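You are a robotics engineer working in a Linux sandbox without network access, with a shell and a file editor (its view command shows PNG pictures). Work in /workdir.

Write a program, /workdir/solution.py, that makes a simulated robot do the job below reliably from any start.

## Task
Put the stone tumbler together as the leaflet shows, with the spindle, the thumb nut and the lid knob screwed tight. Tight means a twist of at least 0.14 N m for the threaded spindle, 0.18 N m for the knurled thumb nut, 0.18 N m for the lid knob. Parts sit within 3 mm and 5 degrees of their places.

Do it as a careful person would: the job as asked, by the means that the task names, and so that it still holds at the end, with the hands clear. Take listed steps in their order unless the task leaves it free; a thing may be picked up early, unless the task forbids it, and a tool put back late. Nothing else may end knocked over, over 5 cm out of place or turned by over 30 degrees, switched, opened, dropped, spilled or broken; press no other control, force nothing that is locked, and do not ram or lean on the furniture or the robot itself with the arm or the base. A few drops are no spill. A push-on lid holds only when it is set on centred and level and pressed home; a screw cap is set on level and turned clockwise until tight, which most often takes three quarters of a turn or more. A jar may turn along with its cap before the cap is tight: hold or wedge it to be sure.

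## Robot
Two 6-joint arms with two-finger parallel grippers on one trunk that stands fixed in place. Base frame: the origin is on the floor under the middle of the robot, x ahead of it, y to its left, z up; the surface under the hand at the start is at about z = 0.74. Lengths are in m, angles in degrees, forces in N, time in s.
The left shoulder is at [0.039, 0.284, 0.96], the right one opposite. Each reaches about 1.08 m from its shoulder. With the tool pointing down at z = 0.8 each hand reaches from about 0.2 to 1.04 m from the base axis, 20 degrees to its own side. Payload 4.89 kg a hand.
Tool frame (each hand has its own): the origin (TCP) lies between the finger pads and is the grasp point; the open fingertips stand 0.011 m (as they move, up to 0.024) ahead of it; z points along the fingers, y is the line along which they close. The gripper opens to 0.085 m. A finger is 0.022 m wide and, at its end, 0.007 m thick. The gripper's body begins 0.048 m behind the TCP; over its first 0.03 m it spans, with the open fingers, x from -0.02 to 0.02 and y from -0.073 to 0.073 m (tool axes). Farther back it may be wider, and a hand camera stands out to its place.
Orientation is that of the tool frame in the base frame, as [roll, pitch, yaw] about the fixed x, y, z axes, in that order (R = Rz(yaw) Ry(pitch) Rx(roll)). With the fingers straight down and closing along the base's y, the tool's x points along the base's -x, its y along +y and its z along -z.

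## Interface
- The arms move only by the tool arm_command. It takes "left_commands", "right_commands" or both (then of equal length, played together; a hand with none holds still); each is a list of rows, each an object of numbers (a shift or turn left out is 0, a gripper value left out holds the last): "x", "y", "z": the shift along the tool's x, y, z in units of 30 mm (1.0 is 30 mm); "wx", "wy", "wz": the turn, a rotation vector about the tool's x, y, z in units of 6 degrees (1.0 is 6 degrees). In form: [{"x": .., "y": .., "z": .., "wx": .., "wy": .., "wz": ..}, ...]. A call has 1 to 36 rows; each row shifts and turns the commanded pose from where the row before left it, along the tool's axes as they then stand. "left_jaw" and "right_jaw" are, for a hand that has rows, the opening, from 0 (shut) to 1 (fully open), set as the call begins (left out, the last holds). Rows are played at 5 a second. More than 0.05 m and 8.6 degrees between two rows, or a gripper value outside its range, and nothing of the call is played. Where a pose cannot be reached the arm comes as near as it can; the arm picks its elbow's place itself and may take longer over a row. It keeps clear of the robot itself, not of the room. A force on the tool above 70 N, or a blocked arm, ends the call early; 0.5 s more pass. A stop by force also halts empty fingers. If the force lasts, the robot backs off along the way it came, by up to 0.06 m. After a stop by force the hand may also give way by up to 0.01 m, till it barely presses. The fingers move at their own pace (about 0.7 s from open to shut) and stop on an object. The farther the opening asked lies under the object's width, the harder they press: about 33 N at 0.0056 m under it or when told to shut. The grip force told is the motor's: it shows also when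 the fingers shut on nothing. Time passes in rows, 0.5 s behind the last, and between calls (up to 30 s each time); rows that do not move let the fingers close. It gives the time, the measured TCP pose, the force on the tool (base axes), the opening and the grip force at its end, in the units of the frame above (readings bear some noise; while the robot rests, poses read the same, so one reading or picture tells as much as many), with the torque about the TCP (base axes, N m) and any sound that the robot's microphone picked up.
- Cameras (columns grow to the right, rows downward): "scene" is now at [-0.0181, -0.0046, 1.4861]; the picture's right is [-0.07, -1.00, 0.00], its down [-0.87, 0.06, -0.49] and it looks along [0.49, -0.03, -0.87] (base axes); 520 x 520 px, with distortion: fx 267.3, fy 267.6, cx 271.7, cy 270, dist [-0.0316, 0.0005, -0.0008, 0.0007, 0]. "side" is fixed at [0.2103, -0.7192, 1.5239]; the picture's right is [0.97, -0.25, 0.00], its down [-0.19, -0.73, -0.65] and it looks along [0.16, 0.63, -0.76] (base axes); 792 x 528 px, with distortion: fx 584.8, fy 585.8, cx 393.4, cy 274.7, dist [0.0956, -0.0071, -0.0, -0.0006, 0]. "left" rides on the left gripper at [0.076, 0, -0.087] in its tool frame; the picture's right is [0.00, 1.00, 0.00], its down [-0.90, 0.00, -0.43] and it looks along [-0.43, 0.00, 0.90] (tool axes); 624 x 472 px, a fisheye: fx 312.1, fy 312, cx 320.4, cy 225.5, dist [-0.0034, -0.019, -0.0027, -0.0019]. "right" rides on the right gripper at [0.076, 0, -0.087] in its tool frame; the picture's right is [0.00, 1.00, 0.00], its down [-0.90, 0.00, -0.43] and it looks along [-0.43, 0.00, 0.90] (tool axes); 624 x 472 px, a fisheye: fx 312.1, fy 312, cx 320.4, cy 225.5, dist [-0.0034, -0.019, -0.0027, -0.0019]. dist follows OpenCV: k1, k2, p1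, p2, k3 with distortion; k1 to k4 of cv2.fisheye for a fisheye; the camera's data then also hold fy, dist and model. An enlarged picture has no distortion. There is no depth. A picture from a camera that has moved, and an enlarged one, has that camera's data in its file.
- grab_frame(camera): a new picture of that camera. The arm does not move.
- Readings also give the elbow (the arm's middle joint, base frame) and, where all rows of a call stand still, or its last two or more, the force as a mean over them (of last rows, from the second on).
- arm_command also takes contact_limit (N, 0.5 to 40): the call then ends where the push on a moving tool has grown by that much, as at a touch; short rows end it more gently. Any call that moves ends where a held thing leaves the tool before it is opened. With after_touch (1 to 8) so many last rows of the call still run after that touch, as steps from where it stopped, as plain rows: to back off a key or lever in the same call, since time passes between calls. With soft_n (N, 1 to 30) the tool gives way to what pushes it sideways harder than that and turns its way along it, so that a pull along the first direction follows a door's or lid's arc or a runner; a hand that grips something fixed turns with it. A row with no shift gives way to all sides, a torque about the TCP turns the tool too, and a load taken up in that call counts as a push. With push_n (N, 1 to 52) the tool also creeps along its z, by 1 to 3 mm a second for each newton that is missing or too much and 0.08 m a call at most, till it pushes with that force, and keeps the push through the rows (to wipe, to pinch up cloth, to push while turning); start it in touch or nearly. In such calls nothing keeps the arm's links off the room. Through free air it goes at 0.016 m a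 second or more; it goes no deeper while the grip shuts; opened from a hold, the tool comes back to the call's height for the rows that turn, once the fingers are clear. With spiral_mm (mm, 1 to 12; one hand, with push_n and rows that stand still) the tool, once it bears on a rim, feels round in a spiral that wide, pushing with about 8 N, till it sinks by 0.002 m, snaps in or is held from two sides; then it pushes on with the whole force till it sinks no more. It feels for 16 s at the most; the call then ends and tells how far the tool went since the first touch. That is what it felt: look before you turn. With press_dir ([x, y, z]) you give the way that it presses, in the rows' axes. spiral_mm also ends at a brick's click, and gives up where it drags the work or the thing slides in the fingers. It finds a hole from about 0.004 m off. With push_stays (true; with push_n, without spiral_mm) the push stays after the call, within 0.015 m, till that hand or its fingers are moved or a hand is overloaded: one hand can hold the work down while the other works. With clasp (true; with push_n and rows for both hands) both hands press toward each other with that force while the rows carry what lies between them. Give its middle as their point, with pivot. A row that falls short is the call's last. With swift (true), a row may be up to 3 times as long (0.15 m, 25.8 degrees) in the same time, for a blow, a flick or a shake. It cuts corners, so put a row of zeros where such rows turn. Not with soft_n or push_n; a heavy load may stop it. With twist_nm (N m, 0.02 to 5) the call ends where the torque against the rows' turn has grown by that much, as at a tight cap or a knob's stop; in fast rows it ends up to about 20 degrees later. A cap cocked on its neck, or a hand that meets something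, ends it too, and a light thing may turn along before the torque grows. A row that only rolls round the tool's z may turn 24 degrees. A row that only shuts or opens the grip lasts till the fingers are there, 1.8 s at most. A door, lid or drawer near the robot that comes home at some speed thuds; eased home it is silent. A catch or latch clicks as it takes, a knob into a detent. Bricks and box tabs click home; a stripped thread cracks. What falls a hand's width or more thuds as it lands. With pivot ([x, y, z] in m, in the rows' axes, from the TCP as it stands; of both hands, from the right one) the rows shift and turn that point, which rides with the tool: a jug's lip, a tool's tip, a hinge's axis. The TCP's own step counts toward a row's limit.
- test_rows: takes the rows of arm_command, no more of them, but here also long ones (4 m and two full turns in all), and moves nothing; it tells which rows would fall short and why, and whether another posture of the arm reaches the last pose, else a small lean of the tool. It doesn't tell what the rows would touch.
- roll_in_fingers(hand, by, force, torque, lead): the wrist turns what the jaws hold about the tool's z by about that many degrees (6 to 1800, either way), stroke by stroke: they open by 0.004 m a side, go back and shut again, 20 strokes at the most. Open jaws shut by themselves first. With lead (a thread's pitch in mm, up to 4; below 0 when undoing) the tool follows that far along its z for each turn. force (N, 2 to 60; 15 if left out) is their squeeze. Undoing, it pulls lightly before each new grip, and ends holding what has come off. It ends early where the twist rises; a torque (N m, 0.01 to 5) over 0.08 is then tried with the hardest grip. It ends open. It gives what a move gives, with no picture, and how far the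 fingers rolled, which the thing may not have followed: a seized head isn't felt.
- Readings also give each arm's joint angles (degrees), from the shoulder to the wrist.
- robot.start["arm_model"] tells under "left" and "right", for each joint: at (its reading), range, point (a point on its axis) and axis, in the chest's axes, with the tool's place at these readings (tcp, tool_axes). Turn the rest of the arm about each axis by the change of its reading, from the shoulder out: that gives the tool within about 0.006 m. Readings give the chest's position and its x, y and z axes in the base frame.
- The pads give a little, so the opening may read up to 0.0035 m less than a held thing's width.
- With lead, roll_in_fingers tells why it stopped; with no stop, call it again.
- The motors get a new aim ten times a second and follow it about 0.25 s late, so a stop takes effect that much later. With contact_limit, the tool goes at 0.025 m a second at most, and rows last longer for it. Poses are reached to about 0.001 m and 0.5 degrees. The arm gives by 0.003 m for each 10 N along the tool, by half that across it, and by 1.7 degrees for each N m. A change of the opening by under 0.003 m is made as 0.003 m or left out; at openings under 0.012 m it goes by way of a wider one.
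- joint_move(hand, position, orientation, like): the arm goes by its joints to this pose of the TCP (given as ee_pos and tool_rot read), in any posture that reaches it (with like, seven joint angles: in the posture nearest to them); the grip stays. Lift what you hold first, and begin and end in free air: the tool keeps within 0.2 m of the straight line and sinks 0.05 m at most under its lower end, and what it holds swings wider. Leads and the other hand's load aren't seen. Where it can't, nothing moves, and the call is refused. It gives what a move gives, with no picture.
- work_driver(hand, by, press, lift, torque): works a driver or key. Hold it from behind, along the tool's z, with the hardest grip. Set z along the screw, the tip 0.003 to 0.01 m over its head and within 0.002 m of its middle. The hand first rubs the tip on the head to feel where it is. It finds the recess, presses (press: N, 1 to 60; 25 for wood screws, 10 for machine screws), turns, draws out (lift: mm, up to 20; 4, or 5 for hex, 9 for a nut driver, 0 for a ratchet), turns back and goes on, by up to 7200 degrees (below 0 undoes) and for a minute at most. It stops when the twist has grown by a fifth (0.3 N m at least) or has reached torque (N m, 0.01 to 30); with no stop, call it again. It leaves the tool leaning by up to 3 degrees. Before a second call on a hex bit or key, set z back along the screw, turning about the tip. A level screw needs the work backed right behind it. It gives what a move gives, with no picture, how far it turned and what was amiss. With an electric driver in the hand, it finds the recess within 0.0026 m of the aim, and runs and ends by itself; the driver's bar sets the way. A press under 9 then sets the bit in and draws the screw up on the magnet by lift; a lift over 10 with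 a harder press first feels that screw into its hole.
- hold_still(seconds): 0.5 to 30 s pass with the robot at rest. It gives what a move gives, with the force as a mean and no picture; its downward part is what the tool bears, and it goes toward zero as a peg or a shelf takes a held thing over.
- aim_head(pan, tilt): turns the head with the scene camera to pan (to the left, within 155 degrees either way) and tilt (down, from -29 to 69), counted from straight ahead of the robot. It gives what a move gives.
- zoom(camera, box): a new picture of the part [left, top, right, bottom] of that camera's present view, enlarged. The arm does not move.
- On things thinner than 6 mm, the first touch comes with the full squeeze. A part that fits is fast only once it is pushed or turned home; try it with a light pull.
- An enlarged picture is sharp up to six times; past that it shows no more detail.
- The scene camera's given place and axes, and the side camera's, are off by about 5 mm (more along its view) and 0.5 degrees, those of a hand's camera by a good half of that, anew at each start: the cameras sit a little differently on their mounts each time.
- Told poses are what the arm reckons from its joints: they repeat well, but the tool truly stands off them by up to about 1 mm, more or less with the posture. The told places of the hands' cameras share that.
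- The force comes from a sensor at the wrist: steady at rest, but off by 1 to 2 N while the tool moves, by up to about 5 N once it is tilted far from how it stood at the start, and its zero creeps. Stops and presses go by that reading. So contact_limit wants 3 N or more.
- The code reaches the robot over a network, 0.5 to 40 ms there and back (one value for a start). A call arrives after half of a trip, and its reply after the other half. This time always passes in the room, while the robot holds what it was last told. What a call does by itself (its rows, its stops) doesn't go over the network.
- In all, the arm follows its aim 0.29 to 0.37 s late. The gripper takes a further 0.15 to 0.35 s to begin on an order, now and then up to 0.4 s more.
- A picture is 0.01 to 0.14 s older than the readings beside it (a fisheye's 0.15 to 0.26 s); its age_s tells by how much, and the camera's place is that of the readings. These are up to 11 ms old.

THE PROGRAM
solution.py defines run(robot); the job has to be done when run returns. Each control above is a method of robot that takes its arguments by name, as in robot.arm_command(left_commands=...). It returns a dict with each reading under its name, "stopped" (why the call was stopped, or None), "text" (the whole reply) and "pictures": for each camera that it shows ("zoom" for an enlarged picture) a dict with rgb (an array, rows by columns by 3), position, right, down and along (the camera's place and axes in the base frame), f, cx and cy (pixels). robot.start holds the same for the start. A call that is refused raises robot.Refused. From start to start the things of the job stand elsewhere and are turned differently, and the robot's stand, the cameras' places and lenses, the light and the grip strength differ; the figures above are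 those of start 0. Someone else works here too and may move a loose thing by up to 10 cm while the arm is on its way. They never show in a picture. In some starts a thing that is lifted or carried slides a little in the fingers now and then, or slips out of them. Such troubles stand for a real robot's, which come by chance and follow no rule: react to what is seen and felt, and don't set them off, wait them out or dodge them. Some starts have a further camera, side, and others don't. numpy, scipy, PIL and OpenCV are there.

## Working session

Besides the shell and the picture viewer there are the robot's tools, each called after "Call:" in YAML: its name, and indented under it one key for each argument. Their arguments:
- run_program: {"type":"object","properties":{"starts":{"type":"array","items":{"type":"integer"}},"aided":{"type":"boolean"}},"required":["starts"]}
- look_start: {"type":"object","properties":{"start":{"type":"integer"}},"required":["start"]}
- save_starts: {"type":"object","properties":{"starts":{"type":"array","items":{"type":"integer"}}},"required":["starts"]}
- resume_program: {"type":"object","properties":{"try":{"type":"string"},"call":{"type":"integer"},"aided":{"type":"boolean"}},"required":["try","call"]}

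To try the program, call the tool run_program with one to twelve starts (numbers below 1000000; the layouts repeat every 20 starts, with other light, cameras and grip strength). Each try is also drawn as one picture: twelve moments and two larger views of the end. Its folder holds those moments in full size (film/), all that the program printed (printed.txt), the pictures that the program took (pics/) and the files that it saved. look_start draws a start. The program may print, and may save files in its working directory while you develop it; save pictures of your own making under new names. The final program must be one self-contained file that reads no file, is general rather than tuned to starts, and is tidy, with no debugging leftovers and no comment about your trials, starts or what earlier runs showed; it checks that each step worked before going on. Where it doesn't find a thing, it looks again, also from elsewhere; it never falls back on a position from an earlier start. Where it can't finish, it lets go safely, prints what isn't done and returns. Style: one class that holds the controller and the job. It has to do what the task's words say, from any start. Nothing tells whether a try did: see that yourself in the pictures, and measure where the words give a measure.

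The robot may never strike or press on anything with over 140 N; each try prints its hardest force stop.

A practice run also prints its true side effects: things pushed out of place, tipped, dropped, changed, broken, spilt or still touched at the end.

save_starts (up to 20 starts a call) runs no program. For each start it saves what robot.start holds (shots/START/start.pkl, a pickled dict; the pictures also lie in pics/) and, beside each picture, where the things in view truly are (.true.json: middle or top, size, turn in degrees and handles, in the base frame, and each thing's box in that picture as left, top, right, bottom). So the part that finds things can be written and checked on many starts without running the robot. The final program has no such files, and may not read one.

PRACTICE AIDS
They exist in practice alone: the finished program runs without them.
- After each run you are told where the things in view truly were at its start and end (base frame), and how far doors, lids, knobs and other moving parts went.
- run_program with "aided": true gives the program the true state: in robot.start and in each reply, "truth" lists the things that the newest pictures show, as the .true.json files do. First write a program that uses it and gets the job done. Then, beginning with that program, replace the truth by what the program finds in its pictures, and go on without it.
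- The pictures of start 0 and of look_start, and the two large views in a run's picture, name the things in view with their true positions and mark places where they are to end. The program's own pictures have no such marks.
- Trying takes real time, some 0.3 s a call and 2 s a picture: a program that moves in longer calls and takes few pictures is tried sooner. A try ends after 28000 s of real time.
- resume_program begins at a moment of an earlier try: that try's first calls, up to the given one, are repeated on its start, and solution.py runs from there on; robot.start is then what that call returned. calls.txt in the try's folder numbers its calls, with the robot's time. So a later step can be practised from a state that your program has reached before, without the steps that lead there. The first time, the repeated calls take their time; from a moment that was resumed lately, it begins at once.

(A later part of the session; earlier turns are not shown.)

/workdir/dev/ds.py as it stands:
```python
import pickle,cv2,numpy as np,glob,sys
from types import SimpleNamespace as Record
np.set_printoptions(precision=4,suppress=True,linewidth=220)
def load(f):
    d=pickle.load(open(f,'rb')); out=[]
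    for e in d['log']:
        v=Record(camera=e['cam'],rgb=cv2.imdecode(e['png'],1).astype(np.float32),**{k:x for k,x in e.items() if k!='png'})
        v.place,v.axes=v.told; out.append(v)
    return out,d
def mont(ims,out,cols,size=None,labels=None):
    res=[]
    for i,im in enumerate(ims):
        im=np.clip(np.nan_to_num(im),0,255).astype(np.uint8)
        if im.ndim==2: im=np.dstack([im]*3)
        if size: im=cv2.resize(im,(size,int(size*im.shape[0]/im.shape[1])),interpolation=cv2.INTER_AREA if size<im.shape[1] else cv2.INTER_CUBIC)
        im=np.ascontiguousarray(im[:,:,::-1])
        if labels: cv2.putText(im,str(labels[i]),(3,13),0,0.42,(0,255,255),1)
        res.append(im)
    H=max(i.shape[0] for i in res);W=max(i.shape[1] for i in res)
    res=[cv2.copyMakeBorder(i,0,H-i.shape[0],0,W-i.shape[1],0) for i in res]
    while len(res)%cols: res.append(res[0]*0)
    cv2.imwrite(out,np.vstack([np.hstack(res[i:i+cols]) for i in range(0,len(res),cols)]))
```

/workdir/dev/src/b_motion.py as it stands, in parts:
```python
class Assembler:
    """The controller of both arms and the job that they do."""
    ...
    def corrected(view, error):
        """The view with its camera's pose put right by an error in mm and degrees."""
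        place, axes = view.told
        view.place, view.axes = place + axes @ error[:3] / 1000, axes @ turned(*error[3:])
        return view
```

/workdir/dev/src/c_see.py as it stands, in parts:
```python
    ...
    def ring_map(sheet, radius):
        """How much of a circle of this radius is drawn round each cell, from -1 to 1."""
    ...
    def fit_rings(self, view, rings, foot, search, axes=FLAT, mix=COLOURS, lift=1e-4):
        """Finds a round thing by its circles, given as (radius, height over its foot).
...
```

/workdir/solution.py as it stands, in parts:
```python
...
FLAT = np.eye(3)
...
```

View /workdir/start0/pics/000_scene.png

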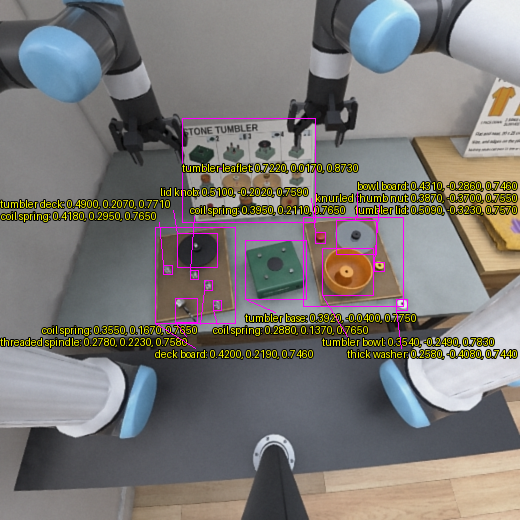

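View /workdir/my/m1.png

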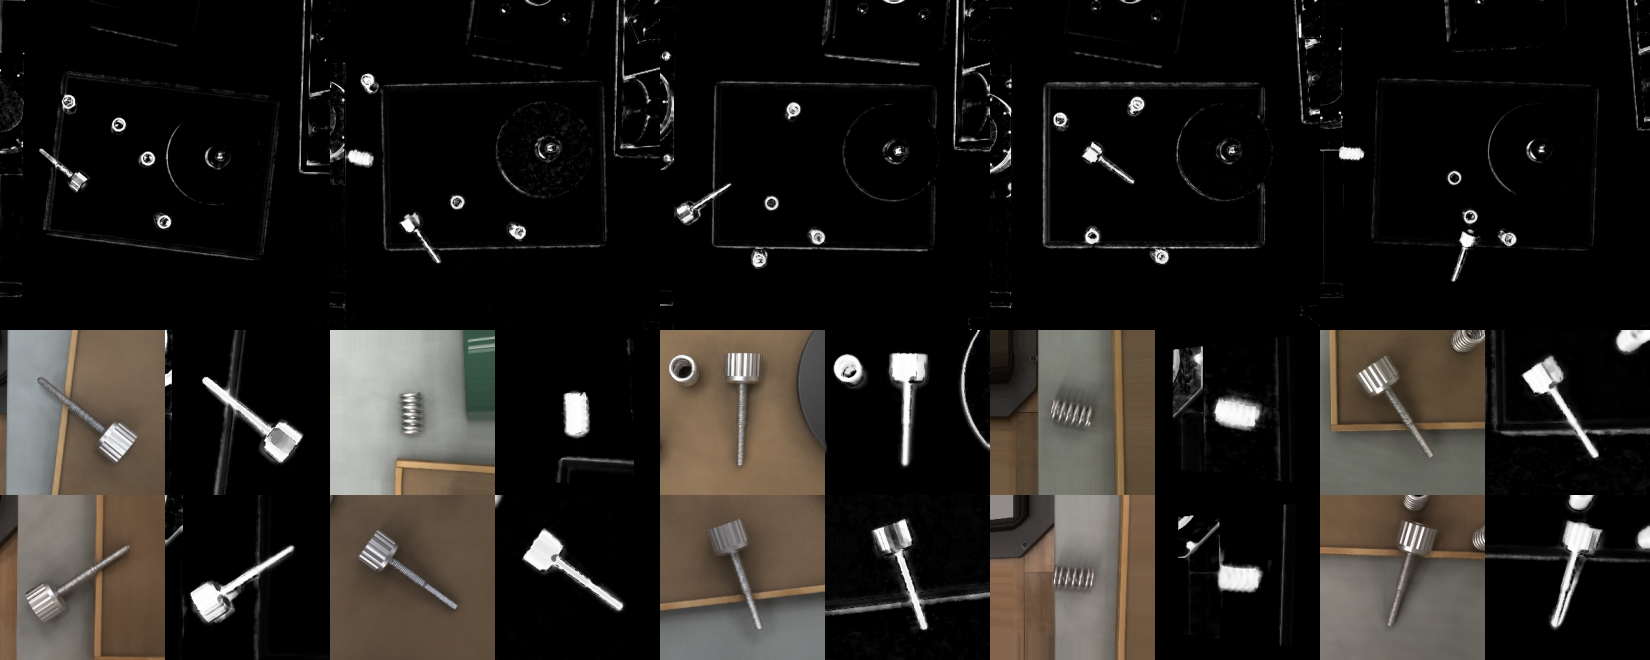

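View /workdir/runs/004_start0/pics/040_zoom.png

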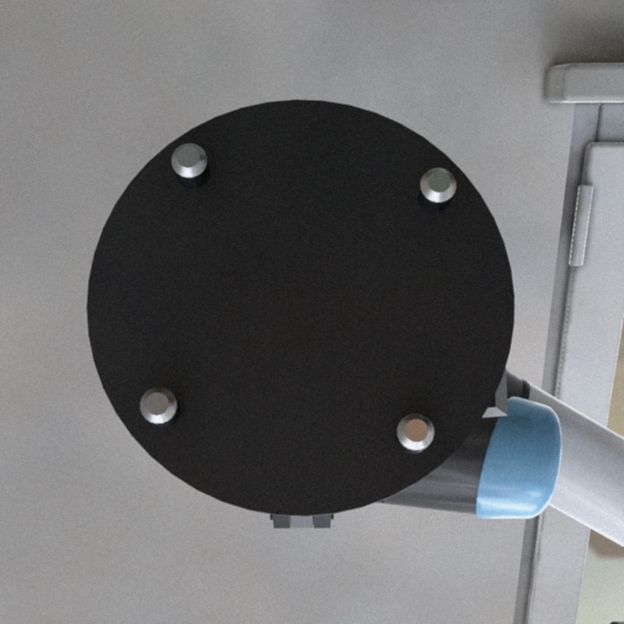

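```bash
cd /workdir; cat dev/kin.py | head -60; python -c "
import pickle,numpy as np
np.set_printoptions(precision=4,suppress=True,linewidth=200)
s=pickle.load(open('shots/0/start.pkl','rb'))
print(s.keys())
m=s['arm_model']['left']
print(m if not isinstance(m,dict) else {k:v for k,v in m.items()})
"; ls runs/004_start0/pics | head -50 | paste -sd' '
```

```text
import numpy as np,pickle
from scipy.spatial.transform import Rotation as Rot
np.set_printoptions(precision=4,suppress=True,linewidth=200)
def Rz(a): return Rot.from_euler('z',a,degrees=True).as_matrix()
def Ry(a): return Rot.from_euler('y',a,degrees=True).as_matrix()
def Rx(a): return Rot.from_euler('x',a,degrees=True).as_matrix()
DOWN=np.diag([-1.,1,-1])
class Kin:
    def __init__(s,m,chest):
        k=[0,1,3,4,5,6]
        s.at=np.array(m['at'])[k]; s.rng=np.array(m['range'])[k]; s.pt=np.array(m['point'])[k]+chest; s.ax=np.array(m['axis'])[k]
        s.ax/=np.linalg.norm(s.ax,axis=1)[:,None]
        s.tcp=np.array(m['tcp'])+chest; s.R=np.array(m['tool_axes']).T
    def fk(s,q):
        R=np.eye(3);t=np.zeros(3);P=[];A=[]
        for i in range(6):
            P.append(R@s.pt[i]+t);A.append(R@s.ax[i])
            Q=Rot.from_rotvec(s.ax[i]*np.radians(q[i]-s.at[i])).as_matrix()
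            t=t+R@(s.pt[i]-Q@s.pt[i]);R=R@Q
        return R@s.tcp+t,R@s.R,np.array(P),np.array(A)
    def ik(s,p,R,q):
        q=np.array(q,float)
        for i in range(60):
            x,Q,P,A=s.fk(q)
            e=np.r_[p-x,0.3*Rot.from_matrix(R@Q.T).as_rotvec()]
            if np.linalg.norm(e)<1e-4: return q
            J=np.vstack([np.cross(A,x-P).T,0.3*A.T])
            d=J.T@np.linalg.solve(J@J.T+1e-5*np.eye(6),e)
            q+=np.degrees(d)*min(1,0.3/np.abs(d).max())
        return None
if __name__=='__main__':
    d=pickle.load(open('shots/0/start.pkl','rb'))
    print(d['arm_model'])
    for h in('left','right'):
        k=Kin(d['arm_model'][h],np.array(d['chest position']))
        print(k.fk(k.at)[:2]); print(k.fk([0,0,90,90,90,0])[0:3])
    k=Kin(d['arm_model']['left'],np.array(d['chest position']))
    print(k.fk([24.0, 4.6, 159.1, 202.7, 105.5, 18.4]))
dict_keys(['stopped', 'text', 'time_s', 'left_ee_pos', 'left_tool_rot', 'left_force', 'left_moment', 'left_grip_width', 'left_finger_force', 'left_joint angles', 'left_elbow', 'right_ee_pos', 'right_tool_rot', 'right_force', 'right_moment', 'right_grip_width', 'right_finger_force', 'right_joint angles', 'right_elbow', 'chest position', 'chest axes', 'head pan, tilt', 'pictures', 'arm_model'])
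{'at': [8.67, -0.6, 0.0, 98.73, 98.05, 89.97, 8.68], 'range': [[-170.0, 170.0], [-95.0, 112.0], [0.0, 0.0], [2.0, 164.0], [-66.0, 273.0], [-170.0, 170.0], [-175.0, 175.0]], 'point': [[0.06, 0.42, 0.0], [0.0392, 0.2836, 0.0], [0.0392, 0.2836, 0.0], [0.0545, 0.4138, 0.425], [0.4381, 0.3553, 0.3696], [0.419, 0.2297, 0.3696], [0.5177, 0.2146, 0.2694]], 'axis': [[0.0, 0.0, -1.0], [0.1507, 0.9886, 0.0], [0.0, 0.0, 0.0], [0.1507, 0.9886, 0.0], [-0.1507, -0.9886, 0.0], [0.9886, -0.1507, -0.0014], [0.0014, 0.0002, 1.0]], 'slides': [False, False, False, False, False, False, False], 'tcp': [0.5175, 0.2146, 0.1274], 'tool_axes': [[-1.0, -0.0003, 0.0014], [-0.0003, 1.0, -0.0002], [-0.0014, -0.0002, -1.0]]}
000_left.json 000_left.png 000_right.json 000_right.png 000_scene.json 000_scene.png 000_side.json 000_side.png 029_left.json 029_left.png 039_right.json 039_right.png 040_zoom.json 040_zoom.png 041_zoom.json 041_zoom.png 042_zoom.json 042_zoom.png
```

```bash
cd /workdir/dev/src; cat > a_head.py <<'EOF'
"""Puts the stone tumbler together: springs, deck, spindle, bowl, washer, nut, lid and knob.

Lengths are in metres and angles in degrees. A pose is a pair of place and axes. A thing is a
part at a place: its foot, and its heading if it lies on its side.
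"""
from itertools import product
from types import SimpleNamespace as Record

import cv2
import numpy as np
from scipy.optimize import least_squares
from scipy.spatial.transform import Rotation

HANDS = ('left', 'right')
SIDE = {'left': 1, 'right': -1}
OTHER = {'left': 'right', 'right': 'left'}
AHEAD, LEFT, UP = FLAT = np.eye(3)
DOWN = np.diag([-1., 1., -1.])
FULL_JAW = 0.085
HALF_FINGER = 0.011
WRIST = 0.242
TILTS = (-40, 55)

TABLE, BOARD, RIM, BASE = 0.740, 0.749, 0.752, 0.800
HALF_BOARD = {'left': (0.155, 0.115), 'right': (0.155, 0.125)}
HALF_BASE = 0.075
PEG_CORNER = np.array([0.038, 0.038, 0.])
BASE_DISC, BASE_PEG, ROD_END = (0.024, 0.002), (0.0056, 0.0092), (0.003, 0.0815)

# Mixes of log colours: as they are; brightness, redness and yellowness; greenness.
COLOURS = np.eye(3)
TONES = np.array([[1 / 3, 1 / 3, 1 / 3], [1, -1, 0], [0, 1, -1]])
GREEN = np.array([[-1., 1., 0.]])


def kind(name, side, rings, width, tip, seat, tint=(0.02, 0.02), lying=None, pitch=0, twist=0):
    """A part.

    rings: its circles as (radius, height over its foot), the widest first; width: where it is
    gripped; tip: the fingertips' height over its foot; seat: its foot's height when in place;
    tint: its redness and yellowness; lying: its outline on its side, as (from, to, half width);
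    pitch, twist: its thread, and the twist in N m that it is tightened with.
    """
    return Record(name=name, side=side, rings=rings, radius=rings[0][0], width=width, tip=tip, seat=seat,
                  height=max(height for _, height in rings), tint=tint, lying=lying, pitch=pitch, twist=twist)


SPRING = kind('spring', 'left', [(0.0087, 0.0305), (0.006, 0.0305)], 0.0185, 0.014, 0.800,
              lying=[(-0.016, 0.016, 0.0095)])
DECK = kind('deck', 'left', [(0.066, 0.0145), (0.015, 0.029), (0.004, 0.042)], 0.030, 0.0185, 0.822)
SPINDLE = kind('spindle', 'left', [(0.0132, 0.018), ROD_END], 0.0265, 0.0115, 0.853,
               lying=[(-0.009, 0.009, 0.0135), (0.009, 0.073, 0.0037)], pitch=0.00125, twist=0.23)
BOWL = kind('bowl', 'right', [(0.0682, 0.0685), (0.0645, 0.0685), (0.0195, 0.0455)], 0.005, 0.049, 0.837,
            tint=(0.57, 0.85))
WASHER = kind('washer', 'right', [(0.015, 0.009), (0.0045, 0.009)], 0.030, 0.002, 0.884)
NUT = kind('thumb nut', 'right', [(0.0137, 0.012)], 0.027, 0.003, 0.893,
           tint=(0.23, 0.83), pitch=0.00125, twist=0.27)
LID = kind('lid', 'right', [(0.069, 0.003), (0.015, 0.016)], 0.030, 0.005, 0.906)
KNOB = kind('lid knob', 'right', [(0.0155, 0.0178)], 0.031, 0.005, 0.922,
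            tint=(0.87, 0.05), pitch=0.001, twist=0.27)
STEPS = [SPRING] * 4 + [DECK, SPINDLE, BOWL, WASHER, NUT, LID, KNOB]
PLAINEST_FIRST = [BOWL, DECK, LID, SPINDLE, KNOB, NUT, WASHER, SPRING]


def unit(vector):
    return vector / np.linalg.norm(vector)


def at_height(point, z):
    return np.array([point[0], point[1], z])


def apart(first, second):
    """The level distance between points."""
    return np.linalg.norm((first - second)[..., :2], axis=-1)


def wrapped(angle, period=360):
    return (angle + period / 2) % period - period / 2


def turned(x=0., y=0., z=0.):
    """The rotation matrix of a rotation vector."""
    return Rotation.from_rotvec([x, y, z], degrees=True).as_matrix()


def facing(yaw=0., lean_x=0., lean_y=0.):
    """Tool axes: fingers down, turned about the vertical, then leant."""
    return turned(lean_x, lean_y) @ turned(z=yaw) @ DOWN


def tilted(yaw, tilt):
    """Tool axes tilted about the line along which the fingers close; above 0 the camera goes up."""
    return facing(yaw) @ turned(y=tilt)


def angles_of(axes):
    """The inverse of facing."""
    hinge = np.cross(-UP, axes[:, 2])
    size = np.linalg.norm(hinge)
    lean = hinge / max(size, 1e-9) * np.degrees(np.arctan2(size, -axes[2, 2]))
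    rest = turned(*lean).T @ axes @ DOWN
    return np.array([np.degrees(np.arctan2(rest[1, 0], rest[0, 0])), lean[0], lean[1]])


def circle(count):
    angle = np.arange(count) * 2 * np.pi / count
    return np.c_[np.cos(angle), np.sin(angle), np.zeros(count)]


def grid(half, cell):
    steps = np.arange(-round(half / cell), round(half / cell) + 1) * cell
    return np.meshgrid(steps, steps)


def spread_over(image, kernel):
    return cv2.filter2D(np.float32(image), -1, np.float32(kernel), borderType=cv2.BORDER_CONSTANT)


def block(centre, top, half=(0., 0.), yaw=0., radius=0.):
    """An upright box with rounded corners; with no sides it is a cylinder."""
    return Record(centre=centre, top=top, half=np.array(half), axes=turned(z=yaw), yaw=yaw, radius=radius)


def outside(box, points):
    """The level distance of points from a block, below 0 inside it."""
    over = np.abs((points - box.centre) @ box.axes[:, :2]) - box.half
    return np.linalg.norm(np.maximum(over, 0), axis=-1) + np.minimum(over.max(-1), 0) - box.radius


def finger_reach(opening):
    """How far the fingertips stand ahead of the TCP."""
    return np.interp(opening, [0.018, 0.027, 0.04, 0.06, FULL_JAW], [0.0241, 0.0236, 0.0223, 0.0187, 0.011])
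EOF
rm a_more.py
cat > d_shape.py <<'EOF'
    @staticmethod
    def likeness(sheet, tint):
        """How like this tint each cell of a sheet of tones is, from 0 to 1."""
        smooth = cv2.GaussianBlur(sheet.image, (0, 0), 0.001 / sheet.cell)
        spread = 0.13 + 0.15 * np.hypot(*tint)
        return np.exp(-0.5 * ((smooth[..., 1:] - tint) ** 2).sum(-1) / spread ** 2) * sheet.inside

    def metal(self, sheet):
        """Where a sheet of tones shows the fine grey glints of coils, threads and knurls."""
        brightness = np.ascontiguousarray(sheet.image[..., 0])
        brush = cv2.getStructuringElement(cv2.MORPH_ELLIPSE, (int(0.005 / sheet.cell) | 1,) * 2)
        span = (cv2.morphologyEx(brightness, cv2.MORPH_CLOSE, brush)
                - cv2.morphologyEx(brightness, cv2.MORPH_OPEN, brush))
        return np.clip((span - 0.04) / 0.25, 0, 1) * self.likeness(sheet, SPRING.tint)

    @staticmethod
    def shape_map(sheet, image, outline, headings, band):
        """How much more of image is just inside an outline than round it, and at which heading."""
        size = max(np.hypot(max(-start, end), half) for start, end, half in outline)
        x, y = grid(size + 1.5 * band, sheet.cell)
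        best, best_heading = np.full(image.shape, -1.), np.zeros(image.shape)
        for heading in headings:
            cos, sin = turned(z=heading)[:2, 0]
            along, across = x * cos + y * sin, np.abs(y * cos - x * sin)
            beyond = np.min([np.maximum(np.maximum(start - along, along - end), across - half)
                             for start, end, half in outline], axis=0)
            share = np.clip(0.5 - beyond / sheet.cell, 0, 1)
            inner, outer = share * (beyond > -2 * band), (1 - share) * (beyond < band)
            score = spread_over(image, inner / inner.sum() - outer / outer.sum())
            best_heading[score > best] = heading
            best = np.maximum(best, score)
        return best, best_heading

    def fit_shape(self, sheet, image, outline, headings, band, search):
        """Finds an outline within search of a sheet's middle; gives its place, heading and score."""
        step = headings[1] - headings[0]
        for _ in range(2):
            score, heading = self.shape_map(sheet, image, outline, headings, band)
            peak = np.unravel_index(np.argmax(np.where(sheet.off <= search, score, -9)), score.shape)
            headings = heading[peak] + np.linspace(-step, step, 11)
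        return sheet.points[peak], heading[peak], score[peak]

EOF
cat > e_find.py <<'EOF'
    def fit_board(self, view, side, centre):
        """The board of one side as a block, if the view shows it."""
        sheet = self.sheet(view, at_height(centre, RIM), 0.28, 0.0015, mix=TONES)
        length, width = HALF_BOARD[side]
        place, yaw, score = self.fit_shape(sheet, sheet.image[..., 1:].sum(-1), [(-length, length, width)],
                                           np.arange(-20, 21, 2.5), 0.005, 0.13)
        return block(place, BOARD, (length, width), yaw) if score > 0.08 else None

    def fit_base(self, view, centre, search):
        """The tumbler's base as a block, if the view shows it."""
        sheet = self.sheet(view, at_height(centre, BASE), search + 0.13, 0.0015, mix=GREEN)
        place, yaw, score = self.fit_shape(sheet, sheet.image[..., 0], [(-HALF_BASE, HALF_BASE, HALF_BASE)],
                                           np.arange(-45, 45, 5), 0.012, search)
        return block(place, BASE, (HALF_BASE, HALF_BASE), yaw) if score > 0.05 else None

    def signs_of(self, part, view, centre, half):
        """A sheet over the table, and for each cell how much it looks like the part, and its heading."""
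        def level(height):
            return self.sheet(view, at_height(centre, centre[2] + height), half, 0.001, mix=TONES)

        if part is SPINDLE:
            sheet = level(0.011)
            return sheet, *self.shape_map(sheet, self.metal(sheet), part.lying, range(0, 360, 5), 0.005)
        x, y = grid(max(part.radius, 0.016), 0.001)
        disc = np.hypot(x, y) <= part.radius + 0.001
        if part is SPRING:
            sheet = level(0.014)
            return sheet, spread_over(self.metal(sheet), disc / disc.sum()), None
        edges = np.mean([self.ring_map(level(height), radius) for radius, height in part.rings[:2]], axis=0)
        sheet = level(part.rings[0][1])
        return sheet, np.sqrt(np.maximum(edges, 0) * np.maximum(
            spread_over(self.likeness(sheet, part.tint), disc / disc.sum()), 0)), None

EOF
cd /workdir; cat > dev/p1.py <<'EOF'
import sys,os; sys.path.insert(0,'dev')
from ds import *
exec(''.join(open('dev/src/'+n).read() for n in sorted(os.listdir('dev/src')) if n.endswith('.py')))
FILES=sorted(glob.glob('runs/01[56]_start*/data.pkl'),key=lambda f:int(f.split('start')[1].split('/')[0]))
A=Assembler.__new__(Assembler)
def num(f): return int(f.split('start')[1].split('/')[0])
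def show(sh): return np.exp(sh.image)-20
NAME={'spring':'coil spring','deck':'tumbler deck','spindle':'threaded spindle','bowl':'tumbler bowl','washer':'thick washer','thumb nut':'knurled thumb nut','lid':'tumbler lid','lid knob':'lid knob'}
EOF
cat > /tmp/t1.py <<'EOF'
exec(open('dev/p1.py').read())
import time
ERR=pickle.load(open('/tmp/err.pkl','rb'))
for f in FILES:
    V,d=load(f); T=d['T']
    for v in V:
        if v.tag!='survey': continue
        A.corrected(v,ERR[num(f),v.cam]); t0=time.time()
        b=T['deck board' if v.cam=='left' else 'bowl board'][0]; bc=np.array(b['centre'])
        sheet=A.sheet(v,at_height(bc+[0.03,0.02,0],RIM),0.28,0.0015,mix=TONES); L,W=HALF_BOARD[v.cam]
        p,yaw,sc=A.fit_shape(sheet,sheet.image[...,1:].sum(-1),[(-L,L,W)],np.arange(-20,21,2.5),0.005,0.13)
        out='%d %s board %s %.1f sc %.2f |'%(num(f),v.cam[0],np.round((p-bc)[:2]*1000,1),wrapped(yaw-b['yaw'],90),sc)
        board=block(p,BOARD,(L,W),yaw); base=block(np.array(T['tumbler base'][0]['centre']),BASE,(.075,.075),T['tumbler base'][0]['yaw'])
        done=[]
        for part in PLAINEST_FIRST:
            if part.side!=v.cam: continue
            sh,score,hd=A.signs_of(part,v,at_height(bc,BOARD),0.23)
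            loc=(sh.points-p)@board.axes
            score=score*(outside(board,sh.points)<0.06)*(loc[...,0]<L+0.02)*(outside(base,sh.points)>0.005)
            for q,r in done: score=score*(apart(sh.points,q)>r)
            tr=np.array([t['centre'] for t in T[NAME[part.name]]]); res=[]
            for k in range(len(tr)+1):
                pk=np.unravel_index(score.argmax(),score.shape); q=sh.points[pk]; s=score[pk]
                qq=q+(turned(z=hd[pk])[:,0]*0.032 if hd is not None else 0)
                res.append('%.2f/%.0f'%(s,apart(tr,qq).min()*1000)); score=score*(apart(sh.points,q)>0.024)
                if k<len(tr):
                    done.append((q,0.026))
                    if hd is not None: done+=[(q+turned(z=hd[pk])[:,0]*s_,0.01) for s_ in (.03,.045,.06)]
            out+=' %s %s'%(part.name[-6:],','.join(res))
        print(out,'%.1fs'%(time.time()-t0))
EOF
python /tmp/t1.py
```

```text
0 l board [-3.   0.5] 1.0 sc 0.35 | deck 0.78/4,0.42/211 pindle 0.49/4,0.27/107 spring 0.67/5,0.66/0,0.66/3,0.64/3,0.24/89 1.3s
0 r board [-0.   3.5] 0.0 sc 0.42 | bowl 0.72/3,0.41/22 lid 0.77/2,0.52/261 d knob 0.86/2,0.13/150 mb nut 0.88/4,0.34/145 washer 0.93/5,0.38/156 1.1s
1 l board [-0. -1.] -0.5 sc 0.37 | deck 0.83/1,0.38/239 pindle 0.63/1,0.36/170 spring 0.87/3,0.84/4,0.66/2,0.63/1,0.24/114 1.2s
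1 r board [-0.   0.5] 1.0 sc 0.42 | bowl 0.71/1,0.41/25 lid 0.80/2,0.52/263 d knob 0.86/2,0.13/147 mb nut 0.65/3,0.32/262 washer 0.96/2,0.37/125 1.1s
2 l board [0.  0.5] 0.0 sc 0.34 | deck 0.83/1,0.40/45 pindle 0.49/2,0.36/125 spring 0.90/3,0.74/1,0.71/4,0.64/2,0.34/27 1.2s
2 r board [0.  0.5] 0.0 sc 0.42 | bowl 0.78/1,0.46/25 lid 0.90/1,0.39/110 d knob 0.87/2,0.19/168 mb nut 0.92/1,0.30/72 washer 0.87/0,0.38/289 1.1s
4 l board [0. 2.] 1.0 sc 0.29 | deck 0.83/1,0.42/72 pindle 0.46/3,0.27/174 spring 0.78/4,0.77/2,0.75/3,0.56/1,0.30/166 1.2s
4 r board [0.  0.5] 0.0 sc 0.43 | bowl 0.74/0,0.45/24 lid 0.92/0,0.52/216 d knob 0.87/2,0.23/225 mb nut 0.86/2,0.25/151 washer 0.85/0,0.41/162 1.1s
5 l board [-0.   0.5] -0.5 sc 0.34 | deck 0.84/2,0.37/253 pindle 0.43/3,0.29/173 spring 0.82/5,0.61/3,0.60/2,0.52/1,0.22/104 1.2s
5 r board [-0.   0.5] -1.0 sc 0.42 | bowl 0.69/1,0.44/25 lid 0.90/1,0.49/188 d knob 0.85/1,0.13/28 mb nut 0.91/1,0.25/135 washer 0.93/1,0.42/176 1.0s
6 l board [-0.   0.5] 0.0 sc 0.34 | deck 0.83/1,0.37/84 pindle 0.49/2,0.32/178 spring 0.75/1,0.70/2,0.66/3,0.57/1,0.31/43 1.2s
6 r board [-0. -1.] -0.5 sc 0.41 | bowl 0.77/1,0.47/25 lid 0.90/1,0.38/29 d knob 0.87/2,0.19/176 mb nut 0.92/3,0.29/166 washer 0.85/1,0.58/215 1.1s
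7 l board [0.  0.5] 0.0 sc 0.31 | deck 0.79/1,0.42/230 pindle 0.54/0,0.31/102 spring 0.83/4,0.76/1,0.70/2,0.68/3,0.42/93 1.2s
7 r board [0.  0.5] 0.0 sc 0.43 | bowl 0.75/1,0.43/23 lid 0.79/1,0.51/195 d knob 0.87/1,0.17/163 mb nut 0.89/1,0.34/194 washer 0.97/1,0.39/313 1.1s
11 l board [-1.5  0.5] 0.5 sc 0.27 | deck 0.82/1,0.36/318 pindle 0.39/2,0.25/81 spring 0.69/2,0.68/4,0.63/1,0.60/2,0.19/54 1.2s
11 r board [-0.   0.5] 0.0 sc 0.41 | bowl 0.79/1,0.47/25 lid 0.87/1,0.49/153 d knob 0.88/3,0.20/194 mb nut 0.87/3,0.34/133 washer 0.92/1,0.46/222 1.1s
12 l board [-0.   0.5] -0.5 sc 0.29 | deck 0.80/2,0.40/223 pindle 0.36/2,0.27/122 spring 0.74/3,0.70/2,0.66/2,0.63/0,0.35/74 1.2s
12 r board [0.  0.5] 0.0 sc 0.41 | bowl 0.79/1,0.46/24 lid 0.91/1,0.49/213 d knob 0.90/2,0.21/173 mb nut 0.91/1,0.24/190 washer 0.94/0,0.40/270 1.1s
14 l board [ 1.5 -1. ] 0.0 sc 0.33 | deck 0.84/1,0.38/280 pindle 0.47/5,0.36/196 spring 0.87/1,0.69/4,0.58/3,0.47/2,0.26/23 1.2s
14 r board [-0. -1.] -0.5 sc 0.43 | bowl 0.71/1,0.41/25 lid 0.89/1,0.49/208 d knob 0.87/2,0.15/111 mb nut 0.90/1,0.30/112 washer 0.95/1,0.44/115 1.1s
```

```bash
cd /workdir/dev/src; python - <<'EOF'
s=open('d_shape.py').read()
old=s[s.index("            beyond = np.min("):s.index("            best_heading[score")]
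new='''            beyond = [np.maximum(np.maximum(start - along, along - end), across - half)
                      for start, end, half in outline]
            covered = [np.clip(0.5 - gap / sheet.cell, 0, 1) for gap in beyond]
            score = 1.
            for gap, share in zip(beyond, covered):
                inner, outer = share * (gap > -2 * band), (1 - np.max(covered, axis=0)) * (gap < band)
                contrast = spread_over(image, inner / inner.sum() - outer / outer.sum())
                score = score * np.maximum(contrast, 0) ** (1 / len(outline))
'''
open('d_shape.py','w').write(s.replace(old,new))
EOF
cd /workdir; python /tmp/t1.py | grep " l " | sed 's/.*pindle/pindle/; s/spring.*//' | paste -sd' '
cat > /tmp/t2.py <<'EOF'
exec(open('dev/p1.py').read())
ERR=pickle.load(open('/tmp/err.pkl','rb')); P={NAME[p.name]:p for p in PLAINEST_FIRST}
res={}
for f in FILES:
    V,d=load(f)
    for v in V:
        if v.tag!='over': continue
        A.corrected(v,ERR[num(f),v.cam]); t=v.thing; part=P[t['name']]; c=np.array(t['centre'])
        b=d['T']['deck board' if v.cam=='left' else 'bowl board'][0]; board=block(np.array(b['centre']),BOARD,HALF_BOARD[v.cam],b['yaw']+90)
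        fl=BOARD if outside(board,c)<0 else TABLE
        foot,share=A.fit_rings(v,part.rings,at_height(c+[0.003,-0.002,0],fl),0.012)
        o='%d:%.2f/%.1f'%(num(f),share,apart(foot,c)*1000)
        if part.lying:
            sh=A.sheet(v,at_height(c,fl+part.lying[0][2]),0.13 if part is SPINDLE else 0.05,0.0005,mix=TONES); m=A.metal(sh)
            p,h,s=A.fit_shape(sh,m,part.lying,np.arange(0,360,6),0.004,0.045 if part is SPINDLE else 0.012)
            q=p+turned(z=h)[:,0]*(0.032 if part is SPINDLE else 0)
            o+=' L%.2f/%.1f%s'%(s,apart(q,c)*1000,'*' if t['tilt'] else '')
        res.setdefault(part.name,[]).append(o)
for k,x in res.items(): print(k,' | '.join(x))
EOF
python /tmp/t2.py
```

```text
pindle 0.48/4,0.23/107  pindle 0.62/1,0.28/3  pindle 0.48/3,0.27/159  pindle 0.45/3,0.22/18  pindle 0.43/3,0.21/0  pindle 0.47/2,0.28/178  pindle 0.51/2,0.24/2  pindle 0.36/2,0.22/81  pindle 0.35/2,0.24/3  pindle 0.46/5,0.33/27 
spring 0:0.86/1.1 L0.38/0.5 | 0:0.82/0.2 L0.42/1.0 | 0:0.85/0.6 L0.38/2.7 | 0:0.90/1.3 L0.38/5.1 | 1:0.59/9.1 L0.79/1.0* | 1:0.88/0.8 L0.36/6.4 | 1:0.97/1.0 L0.35/4.3 | 1:0.96/0.7 L0.35/1.6 | 2:0.94/0.3 L0.34/5.7 | 2:0.91/0.7 L0.43/4.2 | 2:0.64/7.6 L0.70/1.1* | 2:0.93/0.4 L0.34/5.7 | 4:0.86/0.5 L0.41/6.1 | 4:0.96/0.1 L0.32/4.1 | 4:0.91/0.2 L0.44/4.6 | 4:0.87/0.3 L0.34/5.5 | 5:0.73/0.1 L0.33/1.5 | 5:0.79/1.0 L0.34/1.1 | 5:0.63/0.6 L0.42/5.3 | 5:0.67/0.2 L0.35/4.5 | 6:0.97/1.0 L0.48/1.6 | 6:0.86/0.1 L0.45/5.0 | 6:0.90/0.5 L0.35/5.1 | 6:0.93/0.7 L0.33/4.3 | 7:0.95/0.4 L0.46/5.9 | 7:0.94/0.3 L0.45/5.0 | 7:0.91/0.7 L0.41/4.5 | 7:0.95/0.4 L0.41/6.0 | 11:0.99/0.4 L0.37/2.1 | 11:0.99/0.1 L0.38/5.3 | 11:0.95/0.3 L0.43/5.0 | 11:1.00/0.6 L0.37/2.9 | 12:0.89/1.0 L0.39/1.6 | 12:0.90/1.1 L0.40/6.5 | 12:0.93/0.8 L0.41/4.6 | 12:0.94/0.5 L0.38/1.6 | 14:0.94/0.4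 L0.32/7.4 | 14:0.52/5.7 L0.75/2.2* | 14:0.85/0.2 L0.30/3.0 | 14:0.89/0.4 L0.34/4.5
spindle 0:0.57/9.4 L0.64/1.3* | 1:0.56/11.7 L0.67/1.2* | 2:0.67/7.4 L0.61/0.7* | 4:0.43/3.7 L0.61/2.2* | 5:0.39/11.4 L0.62/1.7* | 6:0.62/6.6 L0.61/0.8* | 7:0.49/10.3 L0.69/0.9* | 11:0.63/4.5 L0.62/0.7* | 12:0.59/12.1 L0.51/1.2* | 14:0.42/8.5 L0.58/1.9*
deck 0:0.94/1.6 | 1:0.86/0.5 | 2:0.84/0.1 | 4:0.87/0.2 | 5:0.83/0.6 | 6:0.84/0.3 | 7:0.85/0.4 | 11:0.81/0.4 | 12:0.90/0.7 | 14:0.84/0.5
bowl 0:1.00/1.6 | 1:1.00/0.6 | 2:1.00/1.0 | 4:1.00/0.1 | 5:1.00/0.7 | 6:1.00/0.2 | 7:1.00/0.6 | 11:1.00/0.6 | 12:1.00/0.7 | 14:0.99/0.9
washer 0:1.00/1.4 | 1:1.00/1.0 | 2:0.94/0.5 | 4:0.84/0.2 | 5:1.00/0.3 | 6:0.96/0.1 | 7:0.96/0.8 | 11:0.94/0.3 | 12:0.93/0.7 | 14:1.00/0.5
thumb nut 0:1.00/1.6 | 1:1.00/1.3 | 2:1.00/0.1 | 4:1.00/0.3 | 5:1.00/0.7 | 6:1.00/0.4 | 7:1.00/0.6 | 11:1.00/0.4 | 12:1.00/1.0 | 14:1.00/0.2
lid 0:1.00/1.4 | 1:1.00/1.0 | 2:1.00/0.8 | 4:1.00/0.3 | 5:1.00/0.1 | 6:1.00/0.3 | 7:1.00/0.4 | 11:1.00/0.6 | 12:1.00/0.7 | 14:1.00/0.5
lid knob 0:1.00/0.9 | 1:1.00/0.6 | 2:1.00/0.6 | 4:0.98/0.2 | 5:0.99/0.4 | 6:0.99/0.1 | 7:1.00/0.3 | 11:1.00/0.7 | 12:1.00/0.9 | 14:1.00/0.6
```

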